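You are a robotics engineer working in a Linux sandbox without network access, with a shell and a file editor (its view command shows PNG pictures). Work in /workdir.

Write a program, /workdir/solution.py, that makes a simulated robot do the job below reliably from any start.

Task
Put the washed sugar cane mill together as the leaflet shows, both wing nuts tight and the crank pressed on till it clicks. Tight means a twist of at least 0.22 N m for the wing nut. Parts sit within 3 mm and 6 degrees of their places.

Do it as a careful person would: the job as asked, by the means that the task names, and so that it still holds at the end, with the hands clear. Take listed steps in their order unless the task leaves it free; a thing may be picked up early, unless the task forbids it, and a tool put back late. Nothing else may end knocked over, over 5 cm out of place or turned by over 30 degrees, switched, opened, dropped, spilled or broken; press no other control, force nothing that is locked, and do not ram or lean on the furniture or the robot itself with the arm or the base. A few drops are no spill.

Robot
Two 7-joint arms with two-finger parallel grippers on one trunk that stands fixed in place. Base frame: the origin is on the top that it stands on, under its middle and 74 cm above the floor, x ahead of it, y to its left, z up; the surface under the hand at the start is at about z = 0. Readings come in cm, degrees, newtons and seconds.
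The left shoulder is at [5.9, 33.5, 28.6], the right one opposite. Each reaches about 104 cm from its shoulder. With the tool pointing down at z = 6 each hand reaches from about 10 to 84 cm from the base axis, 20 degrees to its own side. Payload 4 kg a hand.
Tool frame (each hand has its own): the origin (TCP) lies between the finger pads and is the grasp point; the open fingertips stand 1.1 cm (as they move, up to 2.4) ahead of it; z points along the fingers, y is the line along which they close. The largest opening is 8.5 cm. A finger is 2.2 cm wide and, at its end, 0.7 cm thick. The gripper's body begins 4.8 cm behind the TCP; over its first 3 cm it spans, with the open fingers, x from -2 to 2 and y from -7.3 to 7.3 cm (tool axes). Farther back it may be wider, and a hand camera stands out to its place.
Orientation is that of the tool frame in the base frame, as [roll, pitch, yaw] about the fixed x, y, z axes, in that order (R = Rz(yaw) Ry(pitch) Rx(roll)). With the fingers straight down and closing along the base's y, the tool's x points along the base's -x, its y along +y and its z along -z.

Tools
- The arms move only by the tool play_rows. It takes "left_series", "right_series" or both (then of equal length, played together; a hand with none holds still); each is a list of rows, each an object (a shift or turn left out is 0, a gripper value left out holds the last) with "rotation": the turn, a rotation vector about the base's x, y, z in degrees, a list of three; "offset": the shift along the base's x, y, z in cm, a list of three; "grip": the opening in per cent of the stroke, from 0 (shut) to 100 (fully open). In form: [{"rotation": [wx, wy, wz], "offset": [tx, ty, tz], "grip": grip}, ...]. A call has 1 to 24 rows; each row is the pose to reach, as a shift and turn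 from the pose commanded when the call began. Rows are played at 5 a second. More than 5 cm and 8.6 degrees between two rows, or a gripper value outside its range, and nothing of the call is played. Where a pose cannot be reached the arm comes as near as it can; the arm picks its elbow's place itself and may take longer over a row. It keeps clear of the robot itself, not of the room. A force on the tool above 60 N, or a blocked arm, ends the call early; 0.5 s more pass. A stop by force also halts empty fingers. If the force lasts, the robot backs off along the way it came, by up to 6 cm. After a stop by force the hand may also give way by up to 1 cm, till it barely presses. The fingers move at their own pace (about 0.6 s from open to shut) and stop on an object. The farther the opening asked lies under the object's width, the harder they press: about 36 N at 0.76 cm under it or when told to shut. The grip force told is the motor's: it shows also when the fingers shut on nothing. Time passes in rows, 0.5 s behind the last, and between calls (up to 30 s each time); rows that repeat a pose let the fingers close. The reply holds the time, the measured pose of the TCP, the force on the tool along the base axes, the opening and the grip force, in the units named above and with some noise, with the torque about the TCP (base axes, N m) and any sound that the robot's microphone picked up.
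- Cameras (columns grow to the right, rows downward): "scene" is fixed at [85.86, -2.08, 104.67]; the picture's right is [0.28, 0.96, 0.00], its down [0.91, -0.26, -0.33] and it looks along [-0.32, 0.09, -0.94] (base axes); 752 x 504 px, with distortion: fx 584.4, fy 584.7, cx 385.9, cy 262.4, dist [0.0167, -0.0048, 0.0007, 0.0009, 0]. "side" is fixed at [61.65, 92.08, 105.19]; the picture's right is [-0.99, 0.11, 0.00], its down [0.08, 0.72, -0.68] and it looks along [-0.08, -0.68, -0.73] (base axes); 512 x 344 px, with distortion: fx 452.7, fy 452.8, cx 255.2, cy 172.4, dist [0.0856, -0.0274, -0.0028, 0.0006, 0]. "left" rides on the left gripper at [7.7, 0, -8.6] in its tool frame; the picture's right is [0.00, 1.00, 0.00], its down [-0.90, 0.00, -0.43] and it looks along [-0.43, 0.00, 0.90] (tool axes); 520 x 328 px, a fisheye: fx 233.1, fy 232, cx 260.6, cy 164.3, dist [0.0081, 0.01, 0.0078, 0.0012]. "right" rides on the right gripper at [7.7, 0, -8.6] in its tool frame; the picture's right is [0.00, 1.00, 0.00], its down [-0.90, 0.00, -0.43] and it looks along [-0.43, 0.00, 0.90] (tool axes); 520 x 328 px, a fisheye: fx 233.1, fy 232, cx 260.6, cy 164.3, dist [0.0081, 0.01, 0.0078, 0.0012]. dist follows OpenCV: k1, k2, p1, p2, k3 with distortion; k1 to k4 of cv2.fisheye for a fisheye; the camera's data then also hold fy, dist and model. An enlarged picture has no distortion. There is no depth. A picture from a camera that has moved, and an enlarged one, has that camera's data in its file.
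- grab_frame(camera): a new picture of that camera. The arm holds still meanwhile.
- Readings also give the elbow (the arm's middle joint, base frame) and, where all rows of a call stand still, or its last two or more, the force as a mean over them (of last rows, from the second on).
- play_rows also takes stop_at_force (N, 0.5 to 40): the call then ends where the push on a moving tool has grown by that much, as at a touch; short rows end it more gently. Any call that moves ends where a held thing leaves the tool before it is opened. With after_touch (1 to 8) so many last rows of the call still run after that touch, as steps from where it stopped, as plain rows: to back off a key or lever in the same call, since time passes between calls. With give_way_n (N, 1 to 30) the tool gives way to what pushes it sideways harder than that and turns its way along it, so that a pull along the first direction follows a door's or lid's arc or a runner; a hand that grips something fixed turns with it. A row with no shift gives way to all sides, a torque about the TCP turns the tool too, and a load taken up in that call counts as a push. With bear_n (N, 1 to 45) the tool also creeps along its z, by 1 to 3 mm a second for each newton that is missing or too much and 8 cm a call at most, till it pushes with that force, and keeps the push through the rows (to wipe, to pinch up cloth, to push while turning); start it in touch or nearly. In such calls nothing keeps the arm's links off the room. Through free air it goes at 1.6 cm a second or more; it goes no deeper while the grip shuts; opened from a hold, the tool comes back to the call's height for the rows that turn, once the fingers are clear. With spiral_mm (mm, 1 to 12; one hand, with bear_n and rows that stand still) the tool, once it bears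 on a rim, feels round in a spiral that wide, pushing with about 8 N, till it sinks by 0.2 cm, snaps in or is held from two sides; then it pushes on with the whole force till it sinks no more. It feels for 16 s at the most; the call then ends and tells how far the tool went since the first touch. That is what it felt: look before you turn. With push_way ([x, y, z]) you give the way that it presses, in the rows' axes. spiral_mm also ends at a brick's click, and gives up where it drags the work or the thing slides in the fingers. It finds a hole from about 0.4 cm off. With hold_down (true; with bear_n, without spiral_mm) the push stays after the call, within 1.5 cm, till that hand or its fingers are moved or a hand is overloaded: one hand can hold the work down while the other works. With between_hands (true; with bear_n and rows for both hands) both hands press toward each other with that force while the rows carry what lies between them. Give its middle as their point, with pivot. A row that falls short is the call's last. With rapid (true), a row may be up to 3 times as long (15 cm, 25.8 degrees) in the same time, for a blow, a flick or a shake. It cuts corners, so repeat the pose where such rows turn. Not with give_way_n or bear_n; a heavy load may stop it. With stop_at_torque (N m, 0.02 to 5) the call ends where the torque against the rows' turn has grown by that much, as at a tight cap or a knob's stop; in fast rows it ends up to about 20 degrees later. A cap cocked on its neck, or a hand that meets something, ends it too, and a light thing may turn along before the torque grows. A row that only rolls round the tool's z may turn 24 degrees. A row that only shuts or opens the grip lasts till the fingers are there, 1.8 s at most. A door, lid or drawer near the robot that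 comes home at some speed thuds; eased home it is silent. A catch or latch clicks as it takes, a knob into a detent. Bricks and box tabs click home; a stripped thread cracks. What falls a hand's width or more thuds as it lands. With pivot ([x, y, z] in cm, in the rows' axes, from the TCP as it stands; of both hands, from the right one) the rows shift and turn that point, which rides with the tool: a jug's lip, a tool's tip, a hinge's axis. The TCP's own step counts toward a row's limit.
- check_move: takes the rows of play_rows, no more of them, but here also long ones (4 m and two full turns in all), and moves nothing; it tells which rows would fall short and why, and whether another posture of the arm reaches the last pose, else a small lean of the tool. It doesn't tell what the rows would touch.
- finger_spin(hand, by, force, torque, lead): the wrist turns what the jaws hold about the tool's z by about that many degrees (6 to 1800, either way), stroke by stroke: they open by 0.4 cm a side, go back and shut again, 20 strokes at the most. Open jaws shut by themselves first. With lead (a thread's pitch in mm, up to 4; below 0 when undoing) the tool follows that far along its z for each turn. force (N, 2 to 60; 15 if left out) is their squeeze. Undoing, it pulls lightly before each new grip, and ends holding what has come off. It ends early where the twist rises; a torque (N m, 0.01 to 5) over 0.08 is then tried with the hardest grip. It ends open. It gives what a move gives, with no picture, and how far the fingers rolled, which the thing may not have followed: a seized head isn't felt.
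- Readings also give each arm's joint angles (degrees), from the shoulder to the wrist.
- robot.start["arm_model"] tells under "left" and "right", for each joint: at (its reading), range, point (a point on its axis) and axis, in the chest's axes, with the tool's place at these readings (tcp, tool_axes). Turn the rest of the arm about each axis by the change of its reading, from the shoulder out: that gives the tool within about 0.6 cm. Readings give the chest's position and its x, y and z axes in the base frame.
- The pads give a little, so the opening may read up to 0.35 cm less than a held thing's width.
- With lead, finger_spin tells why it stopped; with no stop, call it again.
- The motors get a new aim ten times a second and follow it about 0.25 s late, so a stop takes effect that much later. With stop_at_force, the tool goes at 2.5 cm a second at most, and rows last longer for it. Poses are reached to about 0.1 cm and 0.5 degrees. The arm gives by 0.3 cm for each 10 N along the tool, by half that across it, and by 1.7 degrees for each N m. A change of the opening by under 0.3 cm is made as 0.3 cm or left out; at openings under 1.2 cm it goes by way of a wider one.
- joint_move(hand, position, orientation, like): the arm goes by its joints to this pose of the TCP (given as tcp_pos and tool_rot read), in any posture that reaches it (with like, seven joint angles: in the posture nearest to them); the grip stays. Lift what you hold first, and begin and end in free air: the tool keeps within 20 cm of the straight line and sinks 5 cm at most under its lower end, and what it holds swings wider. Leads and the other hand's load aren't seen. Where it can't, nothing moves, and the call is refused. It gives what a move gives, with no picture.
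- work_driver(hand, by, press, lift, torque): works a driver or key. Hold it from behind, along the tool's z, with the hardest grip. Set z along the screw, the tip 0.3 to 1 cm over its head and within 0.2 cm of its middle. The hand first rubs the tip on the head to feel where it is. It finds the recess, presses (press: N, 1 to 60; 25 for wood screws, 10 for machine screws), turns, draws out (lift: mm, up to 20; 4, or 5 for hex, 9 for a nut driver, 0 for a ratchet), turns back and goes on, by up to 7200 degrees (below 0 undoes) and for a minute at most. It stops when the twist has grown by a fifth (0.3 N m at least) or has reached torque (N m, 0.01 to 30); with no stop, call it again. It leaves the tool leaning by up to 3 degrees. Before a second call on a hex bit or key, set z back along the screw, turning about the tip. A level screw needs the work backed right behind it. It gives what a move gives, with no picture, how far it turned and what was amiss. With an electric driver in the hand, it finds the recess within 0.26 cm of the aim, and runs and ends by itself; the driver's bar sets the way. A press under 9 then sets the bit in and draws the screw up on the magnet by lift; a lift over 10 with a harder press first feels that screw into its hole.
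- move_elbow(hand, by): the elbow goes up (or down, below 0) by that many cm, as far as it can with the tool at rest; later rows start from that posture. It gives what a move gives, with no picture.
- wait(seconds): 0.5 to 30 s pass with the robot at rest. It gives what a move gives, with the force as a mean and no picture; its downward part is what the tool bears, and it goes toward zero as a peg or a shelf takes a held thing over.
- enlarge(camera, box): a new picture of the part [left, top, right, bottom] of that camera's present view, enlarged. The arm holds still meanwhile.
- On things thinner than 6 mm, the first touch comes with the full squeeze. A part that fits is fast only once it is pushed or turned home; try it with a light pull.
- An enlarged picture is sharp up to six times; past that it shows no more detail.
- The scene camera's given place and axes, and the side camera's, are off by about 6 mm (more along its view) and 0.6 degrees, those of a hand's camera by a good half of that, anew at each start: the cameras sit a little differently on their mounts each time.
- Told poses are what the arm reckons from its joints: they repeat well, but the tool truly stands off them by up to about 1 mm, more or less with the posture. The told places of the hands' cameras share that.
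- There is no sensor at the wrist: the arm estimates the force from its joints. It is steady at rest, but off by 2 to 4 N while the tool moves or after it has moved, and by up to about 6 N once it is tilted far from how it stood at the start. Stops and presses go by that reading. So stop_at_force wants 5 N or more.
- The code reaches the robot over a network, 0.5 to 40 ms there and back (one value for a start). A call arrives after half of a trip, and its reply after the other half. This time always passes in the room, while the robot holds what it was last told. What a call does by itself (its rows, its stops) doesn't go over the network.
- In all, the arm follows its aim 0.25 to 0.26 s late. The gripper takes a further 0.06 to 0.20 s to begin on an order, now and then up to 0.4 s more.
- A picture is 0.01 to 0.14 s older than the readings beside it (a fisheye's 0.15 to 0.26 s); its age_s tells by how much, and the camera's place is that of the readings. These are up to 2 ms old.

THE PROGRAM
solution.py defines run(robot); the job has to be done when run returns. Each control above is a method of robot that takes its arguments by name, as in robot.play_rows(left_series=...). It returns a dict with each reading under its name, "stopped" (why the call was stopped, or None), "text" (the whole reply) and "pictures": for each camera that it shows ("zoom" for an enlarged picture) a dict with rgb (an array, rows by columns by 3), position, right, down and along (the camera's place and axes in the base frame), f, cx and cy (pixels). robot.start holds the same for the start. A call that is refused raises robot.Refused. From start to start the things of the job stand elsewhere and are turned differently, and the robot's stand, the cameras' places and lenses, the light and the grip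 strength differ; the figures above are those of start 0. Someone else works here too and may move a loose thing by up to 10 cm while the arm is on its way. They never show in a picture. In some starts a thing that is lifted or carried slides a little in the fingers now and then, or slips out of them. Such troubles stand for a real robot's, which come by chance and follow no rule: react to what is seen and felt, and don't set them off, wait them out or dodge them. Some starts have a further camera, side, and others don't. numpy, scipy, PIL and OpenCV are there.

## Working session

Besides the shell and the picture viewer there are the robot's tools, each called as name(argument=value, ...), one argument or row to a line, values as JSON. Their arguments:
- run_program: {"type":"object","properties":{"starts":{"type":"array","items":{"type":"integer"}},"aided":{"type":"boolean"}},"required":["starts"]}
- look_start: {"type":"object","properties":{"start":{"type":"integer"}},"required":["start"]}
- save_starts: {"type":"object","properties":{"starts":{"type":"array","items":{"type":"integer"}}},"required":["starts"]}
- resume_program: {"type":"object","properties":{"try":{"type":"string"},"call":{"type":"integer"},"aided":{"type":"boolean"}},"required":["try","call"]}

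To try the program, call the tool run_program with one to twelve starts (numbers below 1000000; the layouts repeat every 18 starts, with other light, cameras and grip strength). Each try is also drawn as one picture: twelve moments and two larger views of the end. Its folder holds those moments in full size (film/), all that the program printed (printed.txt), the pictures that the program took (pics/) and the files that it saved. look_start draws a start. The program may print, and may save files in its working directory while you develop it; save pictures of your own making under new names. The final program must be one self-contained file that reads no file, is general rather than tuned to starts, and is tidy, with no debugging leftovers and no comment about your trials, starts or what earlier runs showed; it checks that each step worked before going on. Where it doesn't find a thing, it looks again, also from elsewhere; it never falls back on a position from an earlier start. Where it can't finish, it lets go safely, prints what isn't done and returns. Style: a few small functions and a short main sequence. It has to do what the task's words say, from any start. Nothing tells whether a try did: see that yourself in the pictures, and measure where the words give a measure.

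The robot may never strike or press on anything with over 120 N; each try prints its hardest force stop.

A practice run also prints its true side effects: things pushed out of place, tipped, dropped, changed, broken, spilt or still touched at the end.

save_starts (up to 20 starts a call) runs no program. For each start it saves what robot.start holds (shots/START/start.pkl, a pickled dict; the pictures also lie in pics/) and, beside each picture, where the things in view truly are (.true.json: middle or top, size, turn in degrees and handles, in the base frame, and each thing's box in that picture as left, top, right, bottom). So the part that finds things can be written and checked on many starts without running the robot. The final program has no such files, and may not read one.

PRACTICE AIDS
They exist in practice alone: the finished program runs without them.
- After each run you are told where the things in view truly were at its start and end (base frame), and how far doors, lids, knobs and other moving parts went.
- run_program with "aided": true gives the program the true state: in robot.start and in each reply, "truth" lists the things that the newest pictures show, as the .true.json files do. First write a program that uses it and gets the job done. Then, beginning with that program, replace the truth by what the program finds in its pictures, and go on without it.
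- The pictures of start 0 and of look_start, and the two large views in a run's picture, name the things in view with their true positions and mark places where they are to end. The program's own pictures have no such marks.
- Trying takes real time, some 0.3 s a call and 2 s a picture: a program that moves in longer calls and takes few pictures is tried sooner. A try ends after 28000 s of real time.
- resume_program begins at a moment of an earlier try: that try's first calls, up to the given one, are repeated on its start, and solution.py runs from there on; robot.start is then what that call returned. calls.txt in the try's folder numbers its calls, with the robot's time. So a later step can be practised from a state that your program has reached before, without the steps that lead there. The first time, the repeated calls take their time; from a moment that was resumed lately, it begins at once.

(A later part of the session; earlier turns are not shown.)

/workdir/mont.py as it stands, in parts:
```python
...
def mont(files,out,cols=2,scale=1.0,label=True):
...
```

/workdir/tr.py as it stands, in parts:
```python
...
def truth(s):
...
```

```bash
cd /workdir && cat src/c_vision.py
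```

```text
# ---------------------------------------------------------------- fitting shapes to pictures


class Picture:
    """An undistorted picture. Its pose is the told one with the camera's true mount."""

    def __init__(self, data, mount, screens=()):
        self.data, self.mount, self.screens = data, mount, list(screens)
        self.told = axes(data['position'], data['down'], data['along'])
        self.f, self.middle = data['f'], np.array([data['cx'], data['cy']])
        self.size = np.array(data['rgb'].shape[1::-1])
        self.rgb = cv2.GaussianBlur(data['rgb'].astype(np.float32), (0, 0), 0.8)
        total = self.rgb.sum(2)
        red, green, blue = cv2.split(self.rgb / (total[..., None] + 40))
        self.layers = cv2.merge([np.sqrt(total / 3 + 4) * 0.1, (blue - green) * 1.5, (red - green) * 1.5])

    @property
    def pose(self):
        return self.told @ self.mount

    def colours(self):
        """A mask for each class of colour."""
        red, green, blue = cv2.split(self.rgb + 12)
        masks = {'blue': (blue > 1.2 * green) & (blue > 1.55 * red), 'warm': (red > 1.4 * blue) & (red > green),
                 'green': (green > 1.03 * np.maximum(red, blue)) & (green ** 2 > 1.3 * red * blue)}
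        grey = ~(masks['blue'] | masks['warm'] | masks['green'])
        table = np.median(green[masks['green']]) if masks['green'].mean() > 0.02 else 130
        light = np.clip((green / table - 0.65) / 0.25, 0, 1)
        return {**masks, 'light': grey * light, 'dark': grey * (1 - light)}

    def grain(self, point):
        """How many cm a pixel spans at this point."""
        return np.linalg.norm(self.pose[:3, 3] - point) / self.f

    def shrunk(self, scale):
        if scale >= 1:
            return self
        rgb = cv2.resize(self.data['rgb'], None, fx=scale, fy=scale, interpolation=cv2.INTER_AREA)
        cx, cy = (self.middle + 0.5) * scale - 0.5
        return Picture({**self.data, 'rgb': rgb, 'f': self.f * scale, 'cx': cx, 'cy': cy}, self.mount, self.screens)

    def project(self, points, pose=None):
        local = apply(inv(self.pose if pose is None else pose), points)
        return local[..., :2] / np.maximum(local[..., 2:], 0.1) * self.f + self.middle

    def on_level(self, pixels, height):
        """Where the rays of these pixels meet the level plane at that height."""
        flat = (np.asarray(pixels, float) - self.middle) / self.f
        rays = np.insert(flat, 2, 1.0, axis=-1) @ self.pose[:3, :3].T
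        return self.pose[:3, 3] + rays * (height - self.pose[2, 3]) / np.minimum(rays[..., 2:], -1e-3)

    def holds(self, pixels, border=3):
        return ((pixels >= border) & (pixels < self.size - 1 - border)).all(-1)

    def covered(self, placed):
        """A mask of the pixels that these (shape, pose) cover."""
        mask = np.zeros(self.size[::-1], np.uint8)
        for shape, pose in placed:
            for solid in shape.solids:
                ahead = apply(inv(self.pose) @ pose, solid)[:, 2] > 0.5
                if ahead.sum() > 2:
                    outline = self.project(apply(pose, solid[ahead])).clip(-1e4, 1e4).round().astype(np.int32)
                    cv2.fillConvexPoly(mask, cv2.convexHull(outline), 1)
        return mask

    def outline(self, shape, pose, most):
        """The edge points of a placed shape that face the camera: points, pixels, normals, weights."""
        eye = self.pose[:3, 3]
        points, directions, weights = shape.seen_edges(apply(inv(pose), eye), most)
        world = apply(pose, points)
        pixels = self.project(world)
        along = self.project(apply(pose, points + 0.01 * directions)) - pixels
        length = np.linalg.norm(along, axis=1) + 1e-9
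        weights = weights * np.minimum(1, length * np.linalg.norm(world - eye, axis=1) / (0.01 * self.f))
        return points, pixels, along[:, ::-1] * [1, -1] / length[:, None], weights

    def edges(self, shape, pose, screens=()):
        """The part of the outline that lies in the picture and behind no screen."""
        outline = self.outline(shape, pose, 1500)
        keep = self.holds(outline[1])
        for other, place in (*self.screens, *screens):
            back = inv(place)
            keep[keep] = other.entry(apply(back, self.pose[:3, 3]), apply(back @ pose, outline[0][keep]), 0.06) > 1
        return [column[keep] for column in outline]

    def match(self, pixels, normals, reach):
        """How far along its normal each edge point finds an edge, and how clear that edge is."""
        line = pixels[:, None] + np.arange(-reach - 2, reach + 3)[:, None] * normals[:, None]
        aside = normals[:, None, ::-1] * [1, -1]
        profile = sum(cv2.remap(self.layers, (line + k * aside).astype(np.float32), None, cv2.INTER_LINEAR,
                                borderMode=cv2.BORDER_REPLICATE) for k in (-1.5, 0, 1.5)) / 3
        slope = np.linalg.norm(profile[:, 2:] - profile[:, :-2], axis=2)
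        before, here, after = slope[:, :-2], slope[:, 1:-1], slope[:, 2:]
        steps = np.arange(-reach, reach + 1)
        merit = np.where((here >= before) & (here > after), here, 0) * np.exp(-0.7 * (steps / reach) ** 2)
        row, best = np.arange(len(pixels)), merit.argmax(1)
        a, b, c = before[row, best], here[row, best], after[row, best]
        offset = steps[best] + np.clip(0.5 * (a - c) / np.minimum(a - 2 * b + c, -1e-9), -0.5, 0.5)
        return offset, np.clip((b - 0.02) / 0.06, 0, 1) * (merit[row, best] > 0)


def fit(scene, spread, reaches, start=0.0):
    """Finds the numbers that lay shapes on the edges in pictures.

    scene(numbers) lists (picture, camera pose, shape, shape pose, screens); spread holds the expected
    size of each number. Returns the numbers and, for each entry, the share of edges that it confirms.
    """
    spread = np.asarray(spread, float)
    scaled = start / spread
    for reach in reaches:
        found = []
        for picture, camera, shape, pose, screens in scene(scaled * spread):
            back = picture.pose @ inv(camera)
            points, pixels, normals, weights = picture.edges(shape, back @ pose, screens)
            offset, clear = picture.match(pixels, normals, reach) if len(points) else (weights, weights)
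            found.append((points, normals, (pixels * normals).sum(1) + offset, weights, clear))
        weights, clear = (np.concatenate([entry[k] for entry in found]) for k in (3, 4))

        def misses(trial):
            return np.concatenate([(picture.project(apply(pose, points), camera) * normals).sum(1) - goal
                                   for (picture, camera, _, pose, _), (points, normals, goal, _, _)
                                   in zip(scene(trial * spread), found)])

        left = misses(scaled)
        slopes = np.array([misses(scaled + step) - left for step in np.eye(len(spread)) * 0.01]).T * 100
        for width in np.maximum(0.7, reach * np.array([1.0, 0.6, 0.4, 0.3, 0.3])):
            trust = weights * clear / (1 + (left / width) ** 2) ** 2 / (width + 1) ** 2
            step = -np.linalg.solve(slopes.T @ (slopes * trust[:, None]) + np.eye(len(spread)),
                                    slopes.T @ (trust * left) + scaled)
            scaled, left = scaled + step, left + slopes @ step
    ends = np.cumsum([len(entry[0]) for entry in found])[:-1]
    confirmed = np.split(weights * clear / (1 + (left / 1.5) ** 4), ends)
    return scaled * spread, [part.sum() / (whole.sum() + 8) for part, whole in zip(confirmed, np.split(weights, ends))]


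def moved(shape, pose, six):
    """The pose shifted along the base axes and turned about the middle of the shape."""
    middle = apply(pose, shape.centre)
    return shift(*middle) @ nudge(six) @ shift(*-middle) @ pose


def refine(pictures, shape, pose, spread, screens, doubt):
    """The pose, within about doubt cm of the given one, at which the shape best fits the pictures.

    Also returns the share of its edges that the pictures confirm.
    """
    middle, start = apply(pose, shape.centre), np.zeros(6)
    finest = min(picture.grain(middle) for picture in pictures)
    for grain in (*[doubt / k for k in (4, 10) if doubt / k > 1.4 * finest], finest):
        small = [picture.shrunk(picture.grain(middle) / grain) for picture in pictures]
        start, shares = fit(lambda six: [(p, p.pose, shape, moved(shape, pose, six), screens) for p in small],
                            spread, (5, 4, 3, 2) if grain == finest else (4, 3), start)
    return moved(shape, pose, start), np.mean(shares)


# ---------------------------------------------------------------- searching pictures for shapes

class Clues:
    """Small maps of where a picture shows the colours of a kind, and edges in eight directions."""

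    def __init__(self, picture, kind, area, cell, hidden):
        scale = min(1.0, picture.grain(area) * 20 / kind.shape.radius)
        self.picture, self.kind = picture.shrunk(scale), kind
        self.half = int(cell / self.picture.grain(area)) + 1
        free, colour = (cv2.resize(mask.astype(np.float32), None, fx=scale, fy=scale, interpolation=cv2.INTER_AREA)
                        for mask in (~hidden, sum(picture.colours[name] for name in kind.colours) * ~hidden))
        dx, dy = (cv2.Sobel(self.picture.layers, cv2.CV_32F, *order) / 4 for order in ((1, 0), (0, 1)))
        across = [np.linalg.norm(dx * np.cos(a) + dy * np.sin(a), axis=2) for a in np.arange(8) * np.pi / 8]
        edges = [cv2.GaussianBlur(np.clip((across[k] - 1.2 * across[k - 4] - 0.015) / 0.06, 0, 1) * free, (0, 0), 0.8)
                 for k in range(8)]
        side = 2 * self.half + 1
        maps = np.pad(np.array([*edges, colour, 1 - free], np.float32), ((0, 0), (side, side), (side, side)))
        maps[9] = np.pad(1 - free, side, constant_values=1)
        self.windows = np.lib.stride_tricks.sliding_window_view(maps, (side, side), (1, 2))

    def mean(self, layer, pixels):
        """The mean of a map over the pixels, for every shift of them within the cell."""
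        column, row = np.clip(pixels.round().astype(int) + self.half + 1, 0, np.array(self.windows.shape[2:0:-1]) - 1).T
        return self.windows[layer, row, column].sum(0) / max(len(row), 1)

    def best_shift(self, pose, top):
        """The likeness of the picture to the thing, and its pose, at the best shift from this pose."""
        picture, shape = self.picture, self.kind.shape
        pixels, normals = picture.outline(shape, pose, 70)[1:3]
        direction = np.round(np.arctan2(normals[:, 1], normals[:, 0]) * 8 / np.pi).astype(int) % 8
        around = np.vstack([pixels + 2.5 * normals, pixels - 2.5 * normals])
        eye, far = (apply(inv(pose), p) for p in (picture.pose[:3, 3], picture.on_level(around, -20.0)))
        around = around[shape.entry(eye, far, picture.grain(pose[:3, 3])) > 1]
        inside = picture.project(apply(pose, top))
        seen = 1 - 0.6 * self.mean(9, inside)
        likeness = (self.mean(8, inside) - 1.3 * self.mean(8, around)) * (0.5 * seen + self.mean(direction, pixels)) / seen ** 2
        peak = np.unravel_index(likeness.argmax(), likeness.shape)
        middle = self.kind.middle(pose)
        there = picture.on_level(picture.project(middle) + peak[::-1] - self.half, middle[2])
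        return likeness[peak], shift(*(there - middle)) @ pose


def search(picture, kind, spots, cell, hidden, count=5):
    """(likeness, rough pose) of a kind of thing that rests within cell of the spots, the likeliest first."""
    clues = Clues(picture, kind, np.mean(spots, 0), cell, hidden)
    hits = [clues.best_shift(shift(*spot) @ turn(Z * yaw) @ rest, top)
            for spot in spots if clues.mean(8, clues.picture.project([spot])).sum() > 0.1 * min(clues.half, 15) ** 2
            for rest, top in zip(kind.rests, kind.tops) for yaw in range(0, 360, 8)]
    best = []
    for likeness, pose in sorted(hits, key=lambda hit: -hit[0])[:200]:
        new = all(np.any(np.array(kind.gap(pose, other)) > (0.3 * kind.shape.radius, 20)) for _, other in best)
        if new and likeness > 0.15 and len(best) < count:
            best.append((likeness, pose))
    return best


def mosaic(tiles):
    """One picture's data from enlarged parts of the same view."""
    f = tiles[0]['f']
    corners = np.array([(np.array(corner) - (tile['cx'], tile['cy'])) * f / tile['f']
                        for tile in tiles for corner in ((0, 0), tile['rgb'].shape[1::-1])])
    low = corners.min(0)
    width, height = (corners.max(0) - low).astype(int)
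    rgb = np.zeros((height, width, 3), np.uint8)
    for tile in tiles:
        k = f / tile['f']
        cv2.warpAffine(tile['rgb'], np.c_[k * np.eye(2), -k * np.array([tile['cx'], tile['cy']]) - low], (width, height),
                       rgb, cv2.INTER_LINEAR, cv2.BORDER_TRANSPARENT)
    return {**tiles[0], 'rgb': rgb, 'cx': -low[0], 'cy': -low[1]}


def table_outline(picture):
    """The outline of the green table top, as far as the picture shows it."""
    green = cv2.morphologyEx(picture.colours['green'].astype(np.uint8), cv2.MORPH_OPEN, np.ones((7, 7)))
    patches = cv2.findContours(green, cv2.RETR_EXTERNAL, cv2.CHAIN_APPROX_SIMPLE)[0]
    large = [patch for patch in patches if cv2.contourArea(patch) > 0.15 * max(map(cv2.contourArea, patches))]
    return picture.on_level(cv2.convexHull(np.vstack(large))[:, 0], 0.0)[:, :2].astype(np.float32)
```

```bash
cd /workdir && cat src/d_arm.py; cat /tmp/main.py; cat t_survey.py; cat devlib.py; cat tr.py mont.py
```

```text
# ---------------------------------------------------------------- one arm and its camera

LOWEST = np.array([-150, -35, 22, -150, 14, -163])
HIGHEST = np.array([150, 100, 140, 150, 112, 163])


class Arm:
    """An arm with its elbow up. A posture is its six angles other than the upper arm's twist."""

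    def __init__(self, robot, side, readings):
        self.robot, self.side, self.readings = robot, side, readings
        self.outward = 1 if side == 'left' else -1
        model = robot.start['arm_model'][side]
        joints = np.array([*model['point'], model['tcp']]) + robot.start['chest position']
        links = np.diff(joints[1::2], axis=0)
        self.shoulder = np.r_[joints[0, :2], joints[1, 2]]
        self.lengths = np.linalg.norm(links, axis=1)
        twists = np.sign((np.array(model['axis'])[::2] * [Z, *links]).sum(1))
        self.signs = np.array([twists[0], 1, 1, twists[2], 1, twists[3]])
        self.held = None

    def reading(self, name):
        return np.array(self.readings[f'{self.side}_{name}'], float)

    @property
    def pose(self):
        pose = shift(*self.reading('tcp_pos'))
        pose[:3, :3] = Rotation.from_euler('xyz', self.reading('tool_rot'), degrees=True).as_matrix()
        return pose

    @property
    def width(self):
        return float(self.reading('gripper_width'))

    def posture(self, pose):
        """The posture that puts the tool at this pose."""
        upper, fore, hand = self.lengths
        reach = pose[:3, 3] - hand * pose[:3, 2] - self.shoulder
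        bend = np.arccos(np.clip((reach @ reach - upper ** 2 - fore ** 2) / (2 * upper * fore), -1, 1))
        lift = np.arctan2(np.hypot(*reach[:2]), reach[2]) - np.arctan2(fore * np.sin(bend), upper + fore * np.cos(bend))
        swing = np.arctan2(reach[1], reach[0])
        wrist = Rotation.from_euler('ZY', [swing, lift + bend]).as_matrix().T @ pose[:3, :3]
        return np.degrees([swing, lift, bend, np.arctan2(wrist[1, 2], wrist[0, 2]),
                           np.arccos(np.clip(wrist[2, 2], -1, 1)), np.arctan2(-wrist[2, 1], wrist[2, 0])])

    def tool_at(self, posture):
        swing, lift, bend, twist, tilt, roll = posture
        upper, fore, hand = self.lengths
        return (shift(*self.shoulder) @ turn(Z * swing) @ turn(Y * lift) @ shift(z=upper) @ turn(Y * bend)
                @ shift(z=fore) @ turn(Z * twist) @ turn(Y * tilt) @ turn(Z * (roll + 180)) @ shift(z=hand))

    def slack(self, pose):
        """By how many degrees the joints stay inside their ranges at this pose."""
        posture = self.posture(pose)
        return min((posture - LOWEST).min(), (HIGHEST - posture).min())

    def call(self, control, **arguments):
        reply = getattr(self.robot, control)(**arguments)
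        self.readings.update(reply)
        return reply

    def play(self, poses, width=None, **options):
        """Takes the tool through the poses, one a row. Returns why it was stopped, or None."""
        grip = {} if width is None else {'grip': float(np.clip(width / 0.085, 0, 100))}
        while len(poses):
            start, rows = self.pose, []
            for pose in poses[:24]:
                rotation = rotvec_of(pose @ inv(start))
                if rows and np.linalg.norm(rotation) > 165:
                    break
                rows.append({'offset': (pose - start)[:3, 3].tolist(), 'rotation': rotation.tolist(), **grip})
            stopped = self.call('play_rows', **{f'{self.side}_series': rows}, **options)['stopped']
            if stopped:
                return stopped
            poses = poses[len(rows):]
        return None

    def slide(self, goal, step=3.0, **options):
        """Takes the tool straight to the goal."""
        return self.play(between(self.pose, goal, step, 6.0), **options)

    def set_width(self, width):
        self.play([self.pose], width)

    def swing_to(self, goal):
        """Goes to the goal by the joints, with the elbow straight up."""
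        like = np.insert(self.posture(goal) * self.signs, 2, 0.0)
        angles = Rotation.from_matrix(goal[:3, :3]).as_euler('xyz', degrees=True)
        self.call('joint_move', hand=self.side, position=goal[:3, 3].tolist(), orientation=angles.tolist(),
                  like=like.tolist())
import pickle,time
def joint_path(arm,goal,step=4.5,ang=8):
    a,b=arm.posture(arm.pose),arm.posture(goal)
    for n in range(1,200):
        P=[arm.tool_at(a+(b-a)*k/n) for k in range(n+1)]
        G=np.array([gap(p,q) for p,q in zip(P,P[1:])])
        if G[:,0].max()<step and G[:,1].max()<ang: return P[1:]
def run(robot):
    rd=dict(robot.start); arms=[Arm(robot,s,rd) for s in('left','right')]; log=[]
    t0=time.time()
    def tell(a,tag): pass
    for a in arms:
        tell(a,'start')
        p=a.pose; p[2,3]=max(p[2,3],40); a.slide(p,4.5); tell(a,'up')
        a.swing_to(axes((22,a.outward*62,38),[-a.outward*.87,.5,0] if 0 else np.cross(-Z,[.5,a.outward*.87,0]),-Z)); tell(a,'park')
    def zoom(cam,box):
        r=robot.enlarge(camera=cam,box=box); log.append(dict(r['pictures']['zoom'],cam=cam,box=box,truth=r.get('truth')))
    r=robot.grab_frame(camera='scene'); log.append(dict(r['pictures']['scene'],cam='scene',truth=r.get('truth')))
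    H,W=r['pictures']['scene']['rgb'].shape[:2]
    for i in range(3):
        for j in range(3):
            zoom('scene',[max(0,i*W/3-4),max(0,j*H/3-3),min(W,(i+1)*W/3+4),min(H,(j+1)*H/3+3)])
    for a in arms:
        park=a.pose
        for g in (axes((45,a.outward*30,40),-Y,-Z)@turn(Y*25),axes((45,a.outward*8,38),-Y,-Z)@turn(Y*15)):
            a.play(joint_path(a,g)); tell(a,'look')
            zoom(a.side,[100,4,420,324])
        a.play(joint_path(a,park,13,22),rapid=True); tell(a,'back')
    pickle.dump(log,open('log.pkl','wb')); print('real',time.time()-t0)
from devlib import *
import tr,sys,time
NAMES={'frame':'blue mill frame','leaflet':'cane mill leaflet','wide board':'wide dark parts board','long board':'long dark parts board','juice pan':'juice pan','sieve':'sieve plate','lower roller':'grooved lower roller','drive roller':'fluted drive roller','bearing block':'brass bearing block','top plate':'blue top plate','wing nut':'wing nut','crank':'mill crank'}
for s in map(int,sys.argv[1:]):
    L=pickle.load(open(glob.glob(f'runs/00[89]_start{s}/log.pkl')[0],'rb')); T=tr.truth(s%18)
    P=Picture(mosaic(L[1:10]),np.eye(4)); table=table_outline(P)
    inside=lambda p: cv2.pointPolygonTest(table,(p[0],p[1]),True)
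    grid=[np.array([x,y,0.]) for x in range(14,100,16) for y in range(-64,70,16) if inside((x,y))>-8]
    found=[]; out=[]; off=np.ones(P.size[::-1],np.uint8); cv2.fillConvexPoly(off,P.project(np.c_[table,0*table[:,0]]).astype(np.int32),0); off=cv2.dilate(off,np.ones((9,9)))
    for kind in (LEAFLET,FRAME,PLATE,CRANK,BLOCK,BLOCK,PAN,DRIVE,LOWER,LONG_BOARD,WIDE_BOARD,NUT,NUT,SIEVE):
        t0=time.time()
        taken=[(k.shape,p) for k,p in found if 'board' not in k.name]
        hidden=(cv2.dilate(P.covered(taken+[(MAST,np.eye(4))]+[(COLUMN,shift(6,33*k,0)) for k in SIDES] if kind is not LEAFLET else taken),np.ones((9,9)))|off)>0
        H=search(P,kind,grid,10,hidden,10 if kind is LEAFLET else 5); t1=time.time()
        R=[refine([P],kind.shape,h,[1,1,.5,2,2,5],taken,kind.shape.radius/8) for _,h in H]; R=[(p,s+l,s,l) for (p,s),(l,_) in zip(R,H)]
        if not R: out.append('BAD none '+kind.name); continue
        i=int(np.argmax([r[1] for r in R])); pose=R[i][0]
        found.append((kind,pose))
        m=kind.middle(pose); c=[t for t in T if t['name']==NAMES[kind.name]]
        t=min(c,key=lambda t:np.linalg.norm(m-t['centre'])) if c else dict(centre=m,yaw=0)
        e=np.linalg.norm((m-t['centre'])[:2])
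        out.append(f"{'BAD' if e>3 else '   '} {s} {kind.name:14s} err {e:.1f} dyaw {(np.degrees(np.arctan2(pose[1,0],pose[0,0]))-t['yaw']+180)%360-180:.0f} pick {i} {' '.join('%.2f/%.2f'%r[2:] for r in R)} {t1-t0:.1f}s {time.time()-t1:.1f}s")
    print('\n'.join(out),flush=True)
    cv2.imwrite(f'/tmp/s{s}.png',overlay(P,[(k.shape,p) for k,p in found],1,None,True)[...,::-1])
import glob,pickle,json
exec(''.join(open(f).read()+'\n' for f in sorted(glob.glob('/workdir/src/[a-c]_*.py'))))
from mont import mont
def overlay(pic,items,scale=1,camera=None,crop=False):
    im=cv2.resize(pic.data['rgb'],None,fx=scale,fy=scale,interpolation=cv2.INTER_CUBIC); allp=[]
    for shape,pose in items:
        if camera is not None: pose=pic.pose@inv(camera)@pose
        pts,px,n,w=pic.edges(shape,pose)
        allp.append(px)
        for p in px:
            u,v=((p+0.5)*scale-0.5).round().astype(int); im[v:v+1+(scale>1),u:u+1+(scale>1)]=(255,0,0)
    if crop and sum(map(len,allp)):
        a=np.vstack(allp)*scale; lo=np.maximum(a.min(0)-15,0).astype(int); hi=(a.max(0)+15).astype(int); im=im[lo[1]:hi[1],lo[0]:hi[0]]
    return im
def shape_fit(make,params,free,sight,spread,reaches,x0=None):
    """make(params)->Shape. sight(numbers)->[(pic,camera,pose)]. refines params named in free"""
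    params=dict(params); x=np.zeros(len(spread)) if x0 is None else x0.copy(); spread=np.array(spread,float)
    for reach in reaches:
        S=make(params); found=[]
        # sensitivity of edge points to params: move with nearest edge of perturbed solids
        P=S.edges[:,:3]; sens=[]
        V=np.vstack(S.solids); off=np.cumsum([0]+[len(s) for s in S.solids])
        # barycentric attachment: find vertex pair for each edge point
        att=np.zeros((len(P),3))
        for i,(p,d) in enumerate(zip(P,S.edges[:,3:6])):
            r=V-p; t=r@d; on=np.linalg.norm(r-t[:,None]*d,axis=1)<1e-6
            lo=np.where(on&(t<0))[0]; hi=np.where(on&(t>0))[0]
            if len(lo)==0 or len(hi)==0: att[i]=-1,-1,0; continue
            a=lo[t[lo].argmax()]; b=hi[t[hi].argmin()]; att[i]=a,b,-t[a]/(t[b]-t[a])
        a,b,t=att[:,0].astype(int),att[:,1].astype(int),att[:,2:]
        for k in free:
            dV=(np.vstack(make({**params,k:params[k]+1e-3},raw=True))-V)/1e-3
            sens.append((dV[a]*(1-t)+dV[b]*t)*(a>=0)[:,None])
        from scipy.spatial import cKDTree
        tree=cKDTree(P)
        for pic,cam,pose in sight(x):
            pts,px,n,w=pic.edges(S,pic.pose@inv(cam)@pose); o,c=pic.match(px,n,reach)
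            found.append((pts,n,(px*n).sum(1)+o,w*c,np.array([s[tree.query(pts)[1]] for s in sens]).reshape(len(free),len(pts),3)))
        W=np.concatenate([f[3] for f in found])
        def res(y):
            return np.concatenate([(pic.project(apply(pose,f[0]+np.tensordot(y[len(x):],f[4],1)),cam)*f[1]).sum(1)-f[2] for (pic,cam,pose),f in zip(sight(y[:len(x)]),found)])
        y=np.r_[x,np.zeros(len(free))]; sp=np.r_[spread,np.full(len(free),0.1)]; r=res(y)
        J=np.array([res(y+s)-r for s in np.diag(sp*0.01)]).T*100; z=y/sp
        for wd in (1,.6,.4,.3,.3):
            left=r+J@(z-y/sp); wd=max(.7,wd*reach); tr=W/(1+(left/wd)**2)**2/(wd+1)**2
            H=J.T@(J*tr[:,None])+np.eye(len(sp)); z=z-np.linalg.solve(H,J.T@(tr*left)+z)
        y=z*sp; x=y[:len(x)]
        for k,d in zip(free,y[len(x):]): params[k]+=d
    sd=np.sqrt(np.diag(np.linalg.inv(H)))*sp
    print('inlier',round((W*(abs(left)<1)).sum()/W.sum(),2),'median',np.median(abs(left[W>.3])).round(2),{k:(round(float(params[k]),3),round(float(s),3)) for k,s in zip(free,sd[len(x):])})
    return params,x
import json,glob,pickle
def truth(s):
    T={}
    out=[]
    for f in sorted(glob.glob(f'/workdir/shots/{s}/pics/*.true.json')):
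        for t in json.load(open(f))['things']:
            k=(t['name'],tuple(t['centre']))
            if k not in T:
                T[k]=t; out.append(t)
    return out
def start(s): return pickle.load(open(f'/workdir/shots/{s}/start.pkl','rb'))
import sys
from PIL import Image, ImageDraw
def mont(files,out,cols=2,scale=1.0,label=True):
    ims=[Image.open(f).convert('RGB') if isinstance(f,str) else Image.fromarray(f) for f in files]
    ims=[i.resize((int(i.width*scale),int(i.height*scale)),Image.LANCZOS) if scale!=1 else i for i in ims]
    w=max(i.width for i in ims);h=max(i.height for i in ims)
    W=Image.new('RGB',(w*cols,h*((len(ims)+cols-1)//cols)))
    for k,i in enumerate(ims):
        W.paste(i,((k%cols)*w,(k//cols)*h))
        if label and isinstance(files[k],str): ImageDraw.Draw(W).text(((k%cols)*w+3,(k//cols)*h+3),'/'.join(files[k].split('/')[-3:]).replace('/pics','').replace('.png',''),fill=(255,255,0))
    W.save(out)
if __name__=='__main__':
    mont(sys.argv[4:],sys.argv[1],int(sys.argv[2]),float(sys.argv[3]))
```

View /workdir/start0/pics/000_scene.png

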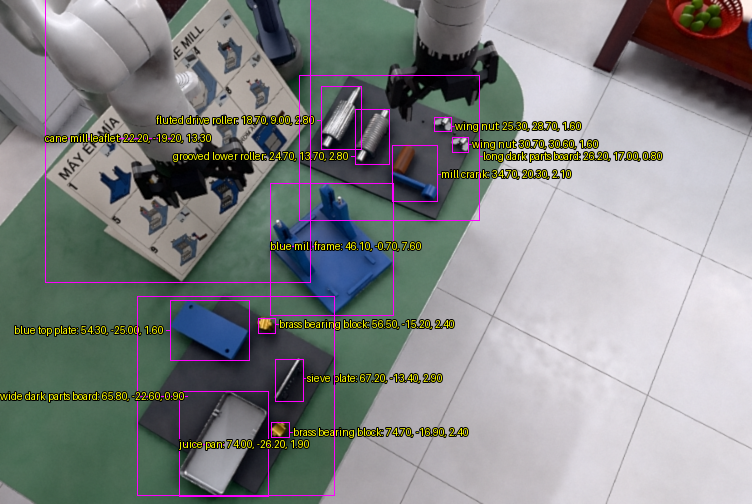

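```bash
cd /workdir && ls runs; ls runs/004_start4 runs/004_start4/pics | head -80; python3 -c "
import tr,json
for t in tr.truth(4): print(json.dumps(t))
"; ls pics; ls /tmp/*.png | head -100
```

```text
002_start15
003_start4
004_start4
005_start4
006_start4
007_start4
008_start18
008_start19
008_start20
008_start21
008_start22
008_start23
009_start24
009_start25
009_start26
009_start27
009_start28
009_start29
009_start30
009_start31
009_start32
009_start33
009_start34
009_start35
runs/004_start4:
calls.txt
film
film.png
log.pkl
pics
printed.txt
solution.py

runs/004_start4/pics:
000_left.json
000_left.png
000_right.json
000_right.png
000_scene.json
000_scene.png
000_side.json
000_side.png
004_zoom.json
004_zoom.png
005_zoom.json
005_zoom.png
008_zoom.json
008_zoom.png
009_zoom.json
009_zoom.png
013_zoom.json
013_zoom.png
014_zoom.json
014_zoom.png
019_zoom.json
019_zoom.png
020_zoom.json
020_zoom.png
025_zoom.json
025_zoom.png
031_zoom.json
031_zoom.png
036_zoom.json
036_zoom.png
042_zoom.json
042_zoom.png
047_zoom.json
047_zoom.png
048_zoom.json
048_zoom.png
053_zoom.json
053_zoom.png
054_zoom.json
054_zoom.png
059_zoom.json
059_zoom.png
064_zoom.json
064_zoom.png
070_zoom.json
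070_zoom.png
{"name": "blue mill frame", "centre": [52.2, -6.7, 7.6], "size": [15.0, 18.5, 15.2], "yaw": 102.0, "tilt": 0, "foot_top_z": [0.0, 15.2], "box": [56, 101, 190, 211]}
{"name": "juice pan", "centre": [50.5, -40.3, 1.9], "size": [8.2, 15.0, 2.2], "yaw": 90.0, "tilt": 0, "foot_top_z": [0.8, 3.0], "box": [5, 123, 49, 188]}
{"name": "sieve plate", "centre": [58.0, -27.0, 2.9], "size": [7.4, 0.3, 4.2], "yaw": 90.0, "tilt": 0, "foot_top_z": [0.8, 5.0], "box": [51, 183, 74, 196]}
{"name": "grooved lower roller", "centre": [47.5, 25.5, 2.8], "size": [4.0, 4.0, 12.6], "yaw": 179.0, "tilt": 90, "foot_top_z": [0.8, 4.8], "box": [278, 126, 356, 151]}
{"name": "fluted drive roller", "centre": [40.0, 26.9, 2.8], "size": [4.0, 4.0, 15.4], "yaw": -180.0, "tilt": 90, "foot_top_z": [0.8, 4.8], "box": [278, 78, 378, 108]}
{"name": "brass bearing block", "centre": [54.3, -46.8, 1.6], "size": [1.8, 2.4, 3.2], "yaw": 79.0, "tilt": 0, "foot_top_z": [0.0, 3.2], "box": [12, 167, 21, 177]}
{"name": "brass bearing block", "centre": [52.3, -24.7, 2.4], "size": [1.8, 2.4, 3.2], "yaw": 112.0, "tilt": 0, "foot_top_z": [0.8, 4.0]}
{"name": "blue top plate", "centre": [38.8, -28.2, 1.6], "size": [13.2, 5.6, 2.3], "yaw": 137.0, "tilt": 4, "foot_top_z": [-0.1, 3.3], "box": [23, 64, 65, 140]}
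{"name": "wing nut", "centre": [55.3, 31.5, 1.6], "size": [3.6, 1.6, 2.2], "yaw": -87.0, "tilt": 90, "foot_top_z": [0.8, 2.4], "box": [334, 171, 353, 186]}
{"name": "wing nut", "centre": [56.9, 41.3, 0.8], "size": [3.6, 1.6, 2.2], "yaw": 154.0, "tilt": 90, "foot_top_z": [0.0, 1.6], "box": [379, 175, 393, 190]}
{"name": "mill crank", "centre": [59.1, 22.3, 2.1], "size": [10.1, 2.6, 8.6], "yaw": 180.0, "tilt": 90, "foot_top_z": [0.8, 3.4], "box": [268, 172, 319, 222]}
{"name": "long dark parts board", "centre": [51.0, 26.5, 0.8], "size": [23.0, 30.0, 1.6], "yaw": 90.0, "tilt": 0, "foot_top_z": [0.0, 1.6], "box": [251, 63, 393, 223]}
{"name": "wide dark parts board", "centre": [50.5, -32.5, 0.9], "size": [26.0, 24.0, 1.8], "yaw": 90.0, "tilt": 0, "foot_top_z": [0.0, 1.8], "box": [3, 91, 106, 202]}
{"name": "cane mill leaflet", "centre": [19.2, -6.0, 13.3], "size": [42.0, 19.3, 26.5], "yaw": 91.0, "tilt": 0, "foot_top_z": [0.0, 26.5], "box": [-7, -111, 255, 74]}
/tmp/a.png
/tmp/b.png
/tmp/c.png
/tmp/m0.png
/tmp/m1.png
/tmp/m2.png
/tmp/s18.png
/tmp/s19.png
/tmp/s20.png
/tmp/s21.png
/tmp/s22.png
/tmp/s23.png
/tmp/s24.png
/tmp/s25.png
/tmp/s26.png
/tmp/s27.png
/tmp/s28.png
/tmp/s29.png
/tmp/s30.png
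/tmp/s31.png
/tmp/s32.png
/tmp/s33.png
/tmp/s34.png
/tmp/s35.png
```

```bash
cd /workdir && cat > /tmp/v.py <<'E'
import pickle,sys
sys.path.insert(0,'/workdir')
from mont import mont
L=pickle.load(open('runs/004_start4/log.pkl','rb')); print(len(L), L[0].keys())
mont([l['rgb'] for l in L],'/tmp/a.png',5,0.7)
L=pickle.load(open('runs/005_start4/log.pkl','rb')); print(len(L))
mont([l['rgb'] for l in L],'/tmp/b.png',7,0.5)
E
python3 /tmp/v.py; ls runs/003_start4/pics runs/002_start15/pics pics
```

```text
19 dict_keys(['position', 'right', 'down', 'along', 'f', 'cx', 'cy', 'age_s', 'rgb', 'cam', 'tag', 'poses', 'width'])
23
pics:

runs/002_start15/pics:
000_left.json
000_left.png
000_right.json
000_right.png
000_scene.json
000_scene.png
000_side.json
000_side.png
001_zoom.json
001_zoom.png
002_zoom.json
002_zoom.png
003_zoom.json
003_zoom.png
004_zoom.json
004_zoom.png
005_zoom.json
005_zoom.png
006_zoom.json
006_zoom.png
007_zoom.json
007_zoom.png
008_zoom.json
008_zoom.png
009_zoom.json
009_zoom.png
010_zoom.json
010_zoom.png
011_zoom.json
011_zoom.png
012_zoom.json
012_zoom.png
013_zoom.json
013_zoom.png
014_zoom.json
014_zoom.png
015_zoom.json
015_zoom.png
016_zoom.json
016_zoom.png
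017_zoom.json
017_zoom.png

runs/003_start4/pics:
000_left.json
000_left.png
000_right.json
000_right.png
000_scene.json
000_scene.png
000_side.json
000_side.png
010_left.json
010_left.png
011_zoom.json
011_zoom.png
```

View /tmp/a.png

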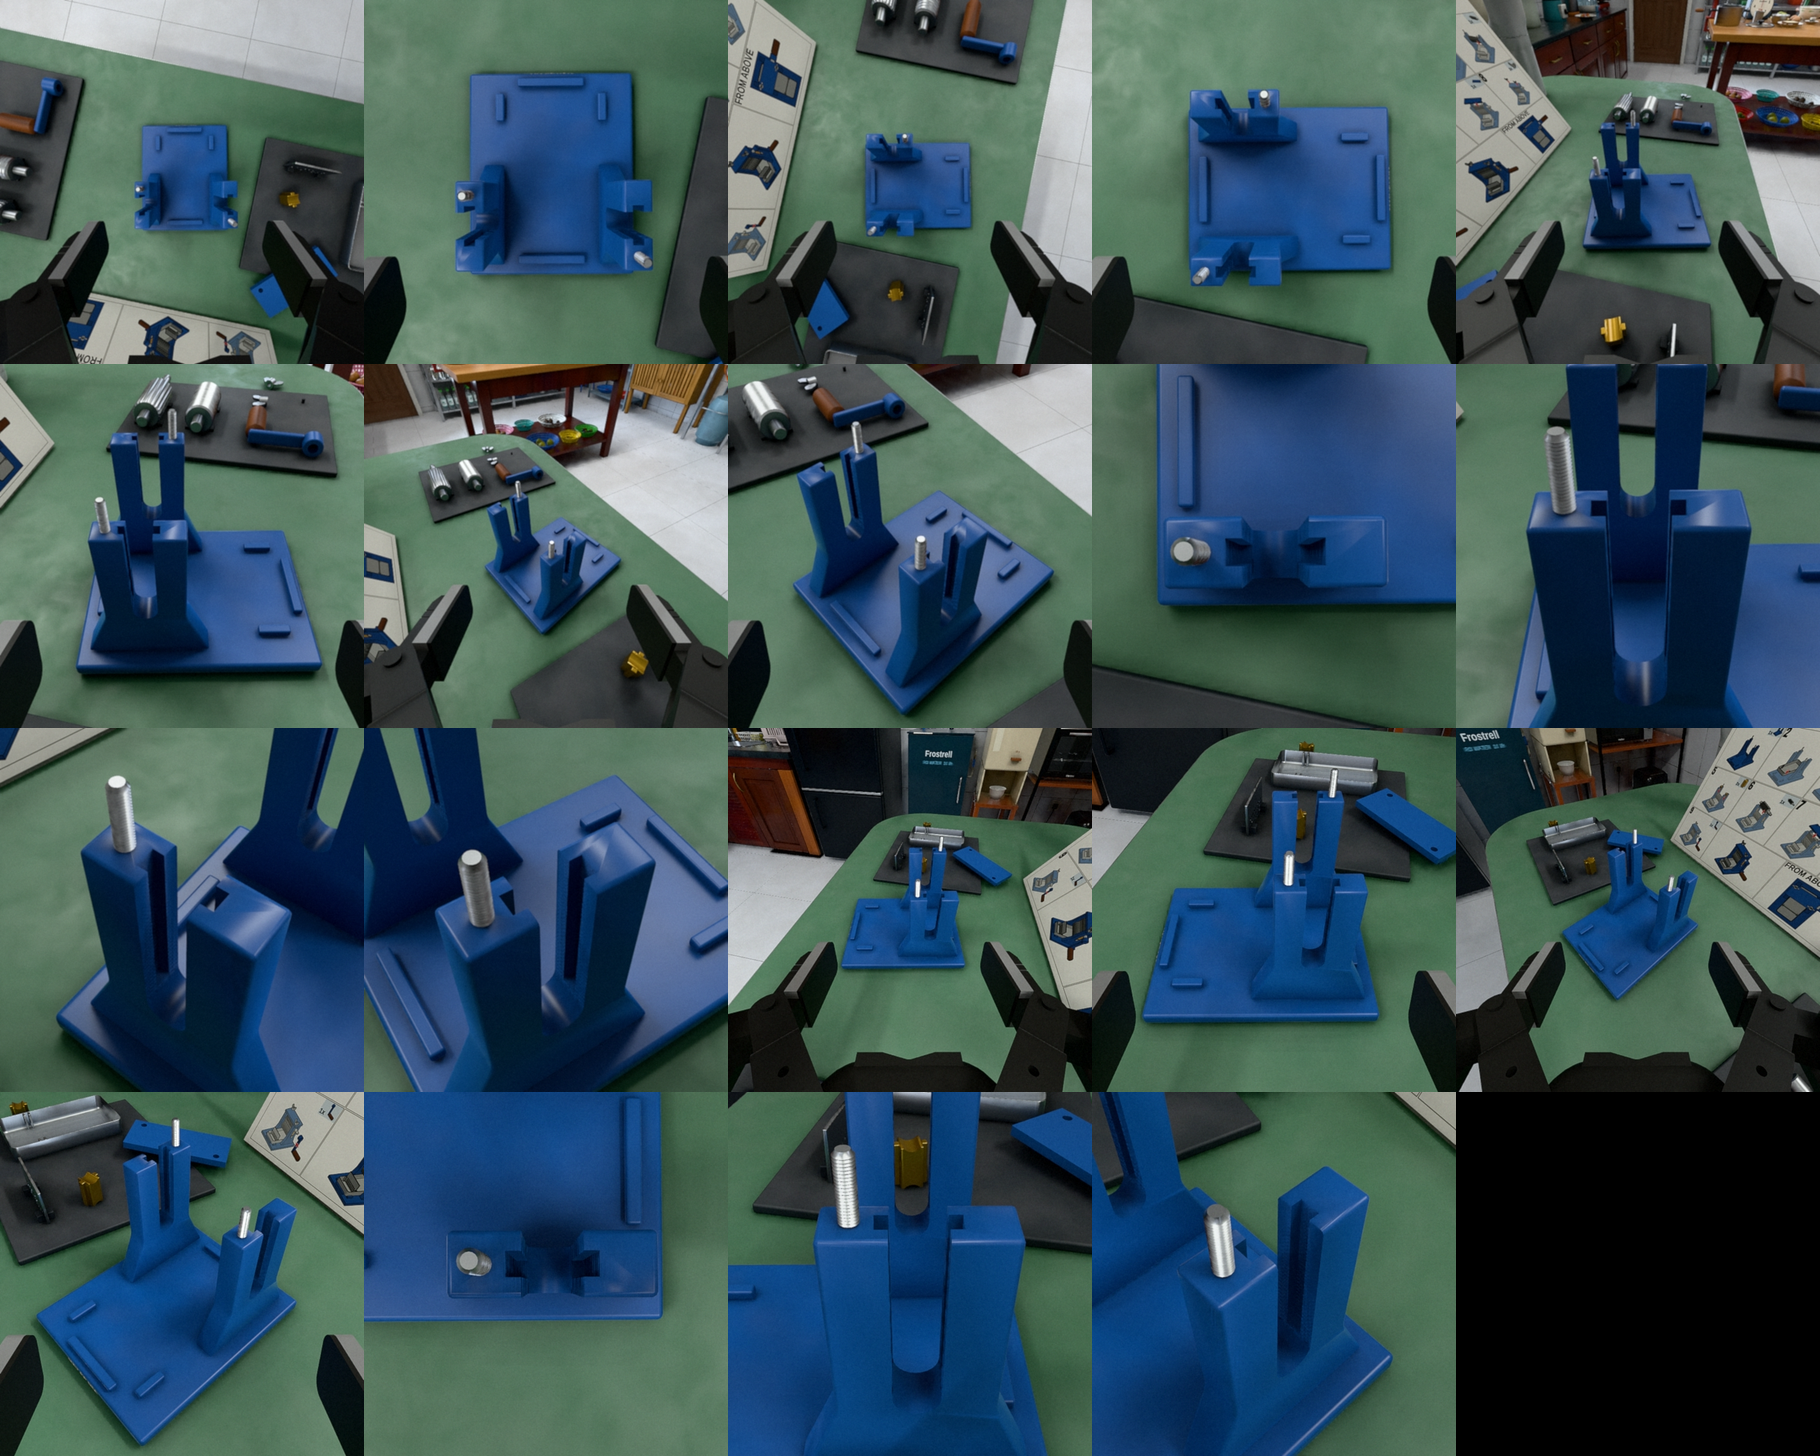

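View /tmp/b.png

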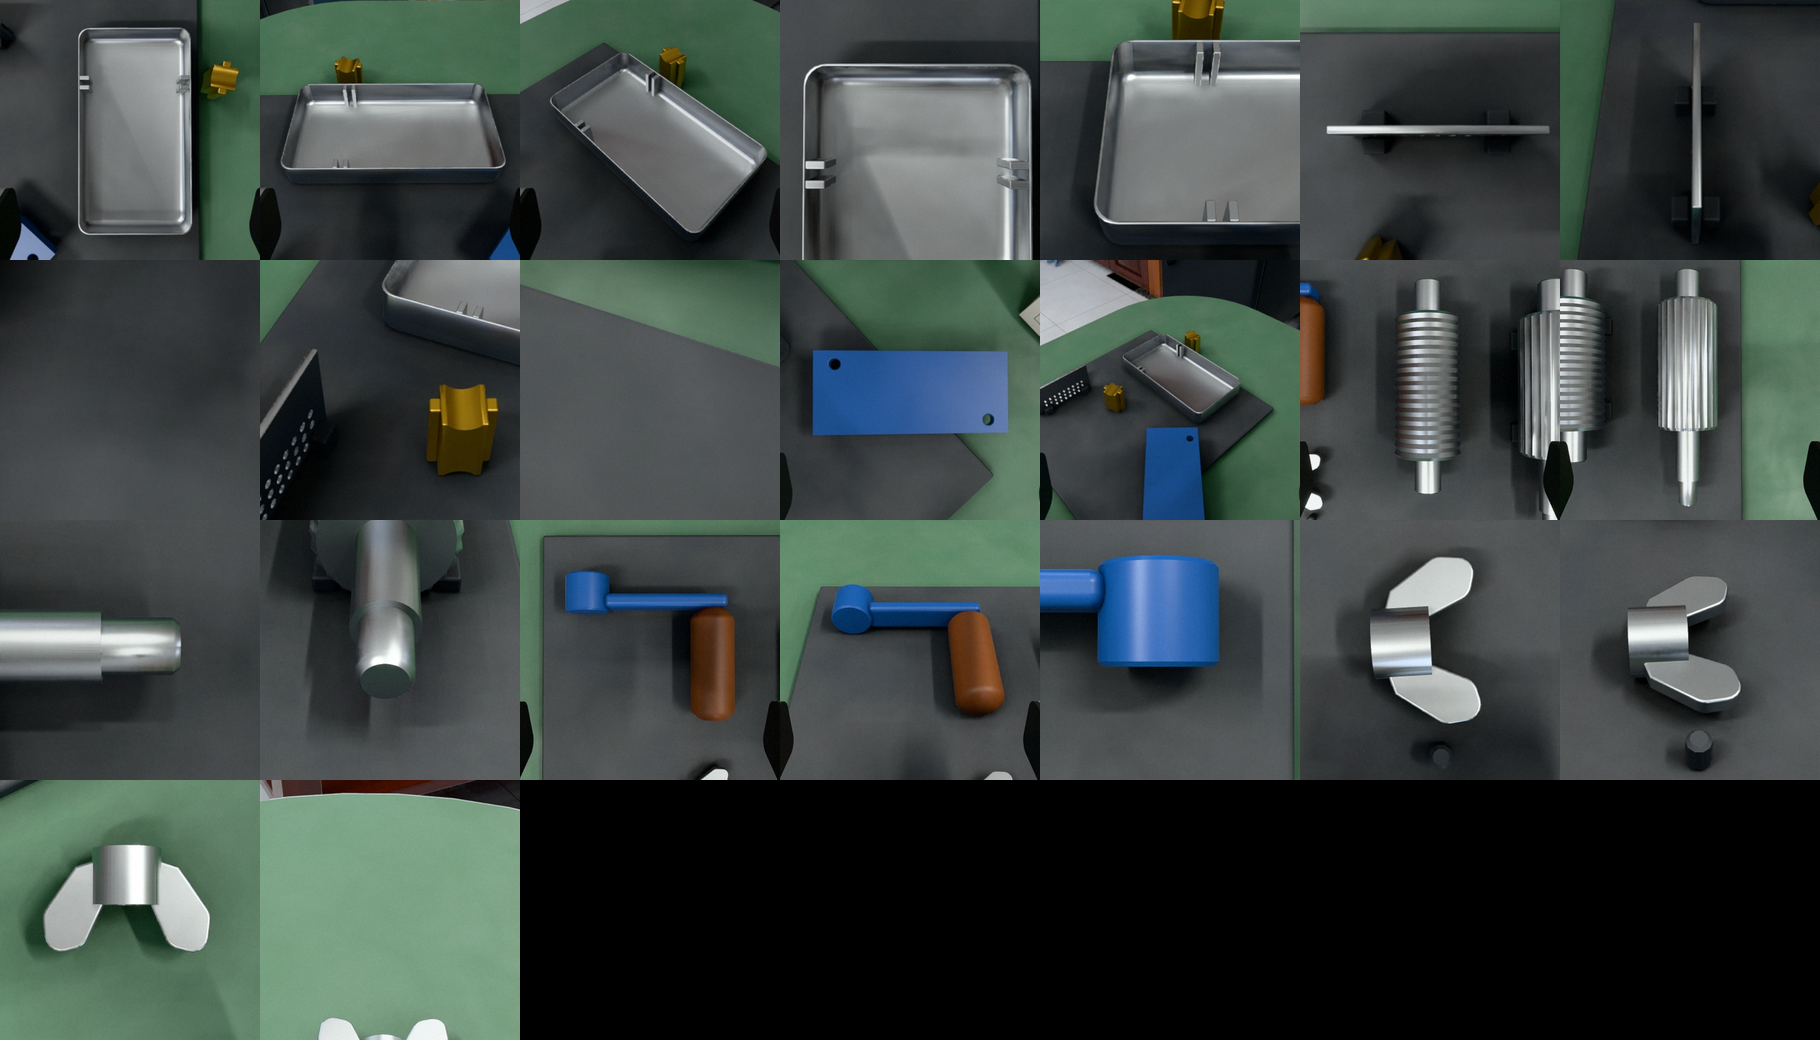

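```bash
cd /workdir && python3 mont.py /tmp/a.png 4 0.6 runs/002_start15/pics/0*_zoom.png; python3 -c "
from PIL import Image; print(Image.open('/tmp/a.png').size)"
```

```text
(1804, 1505)
```

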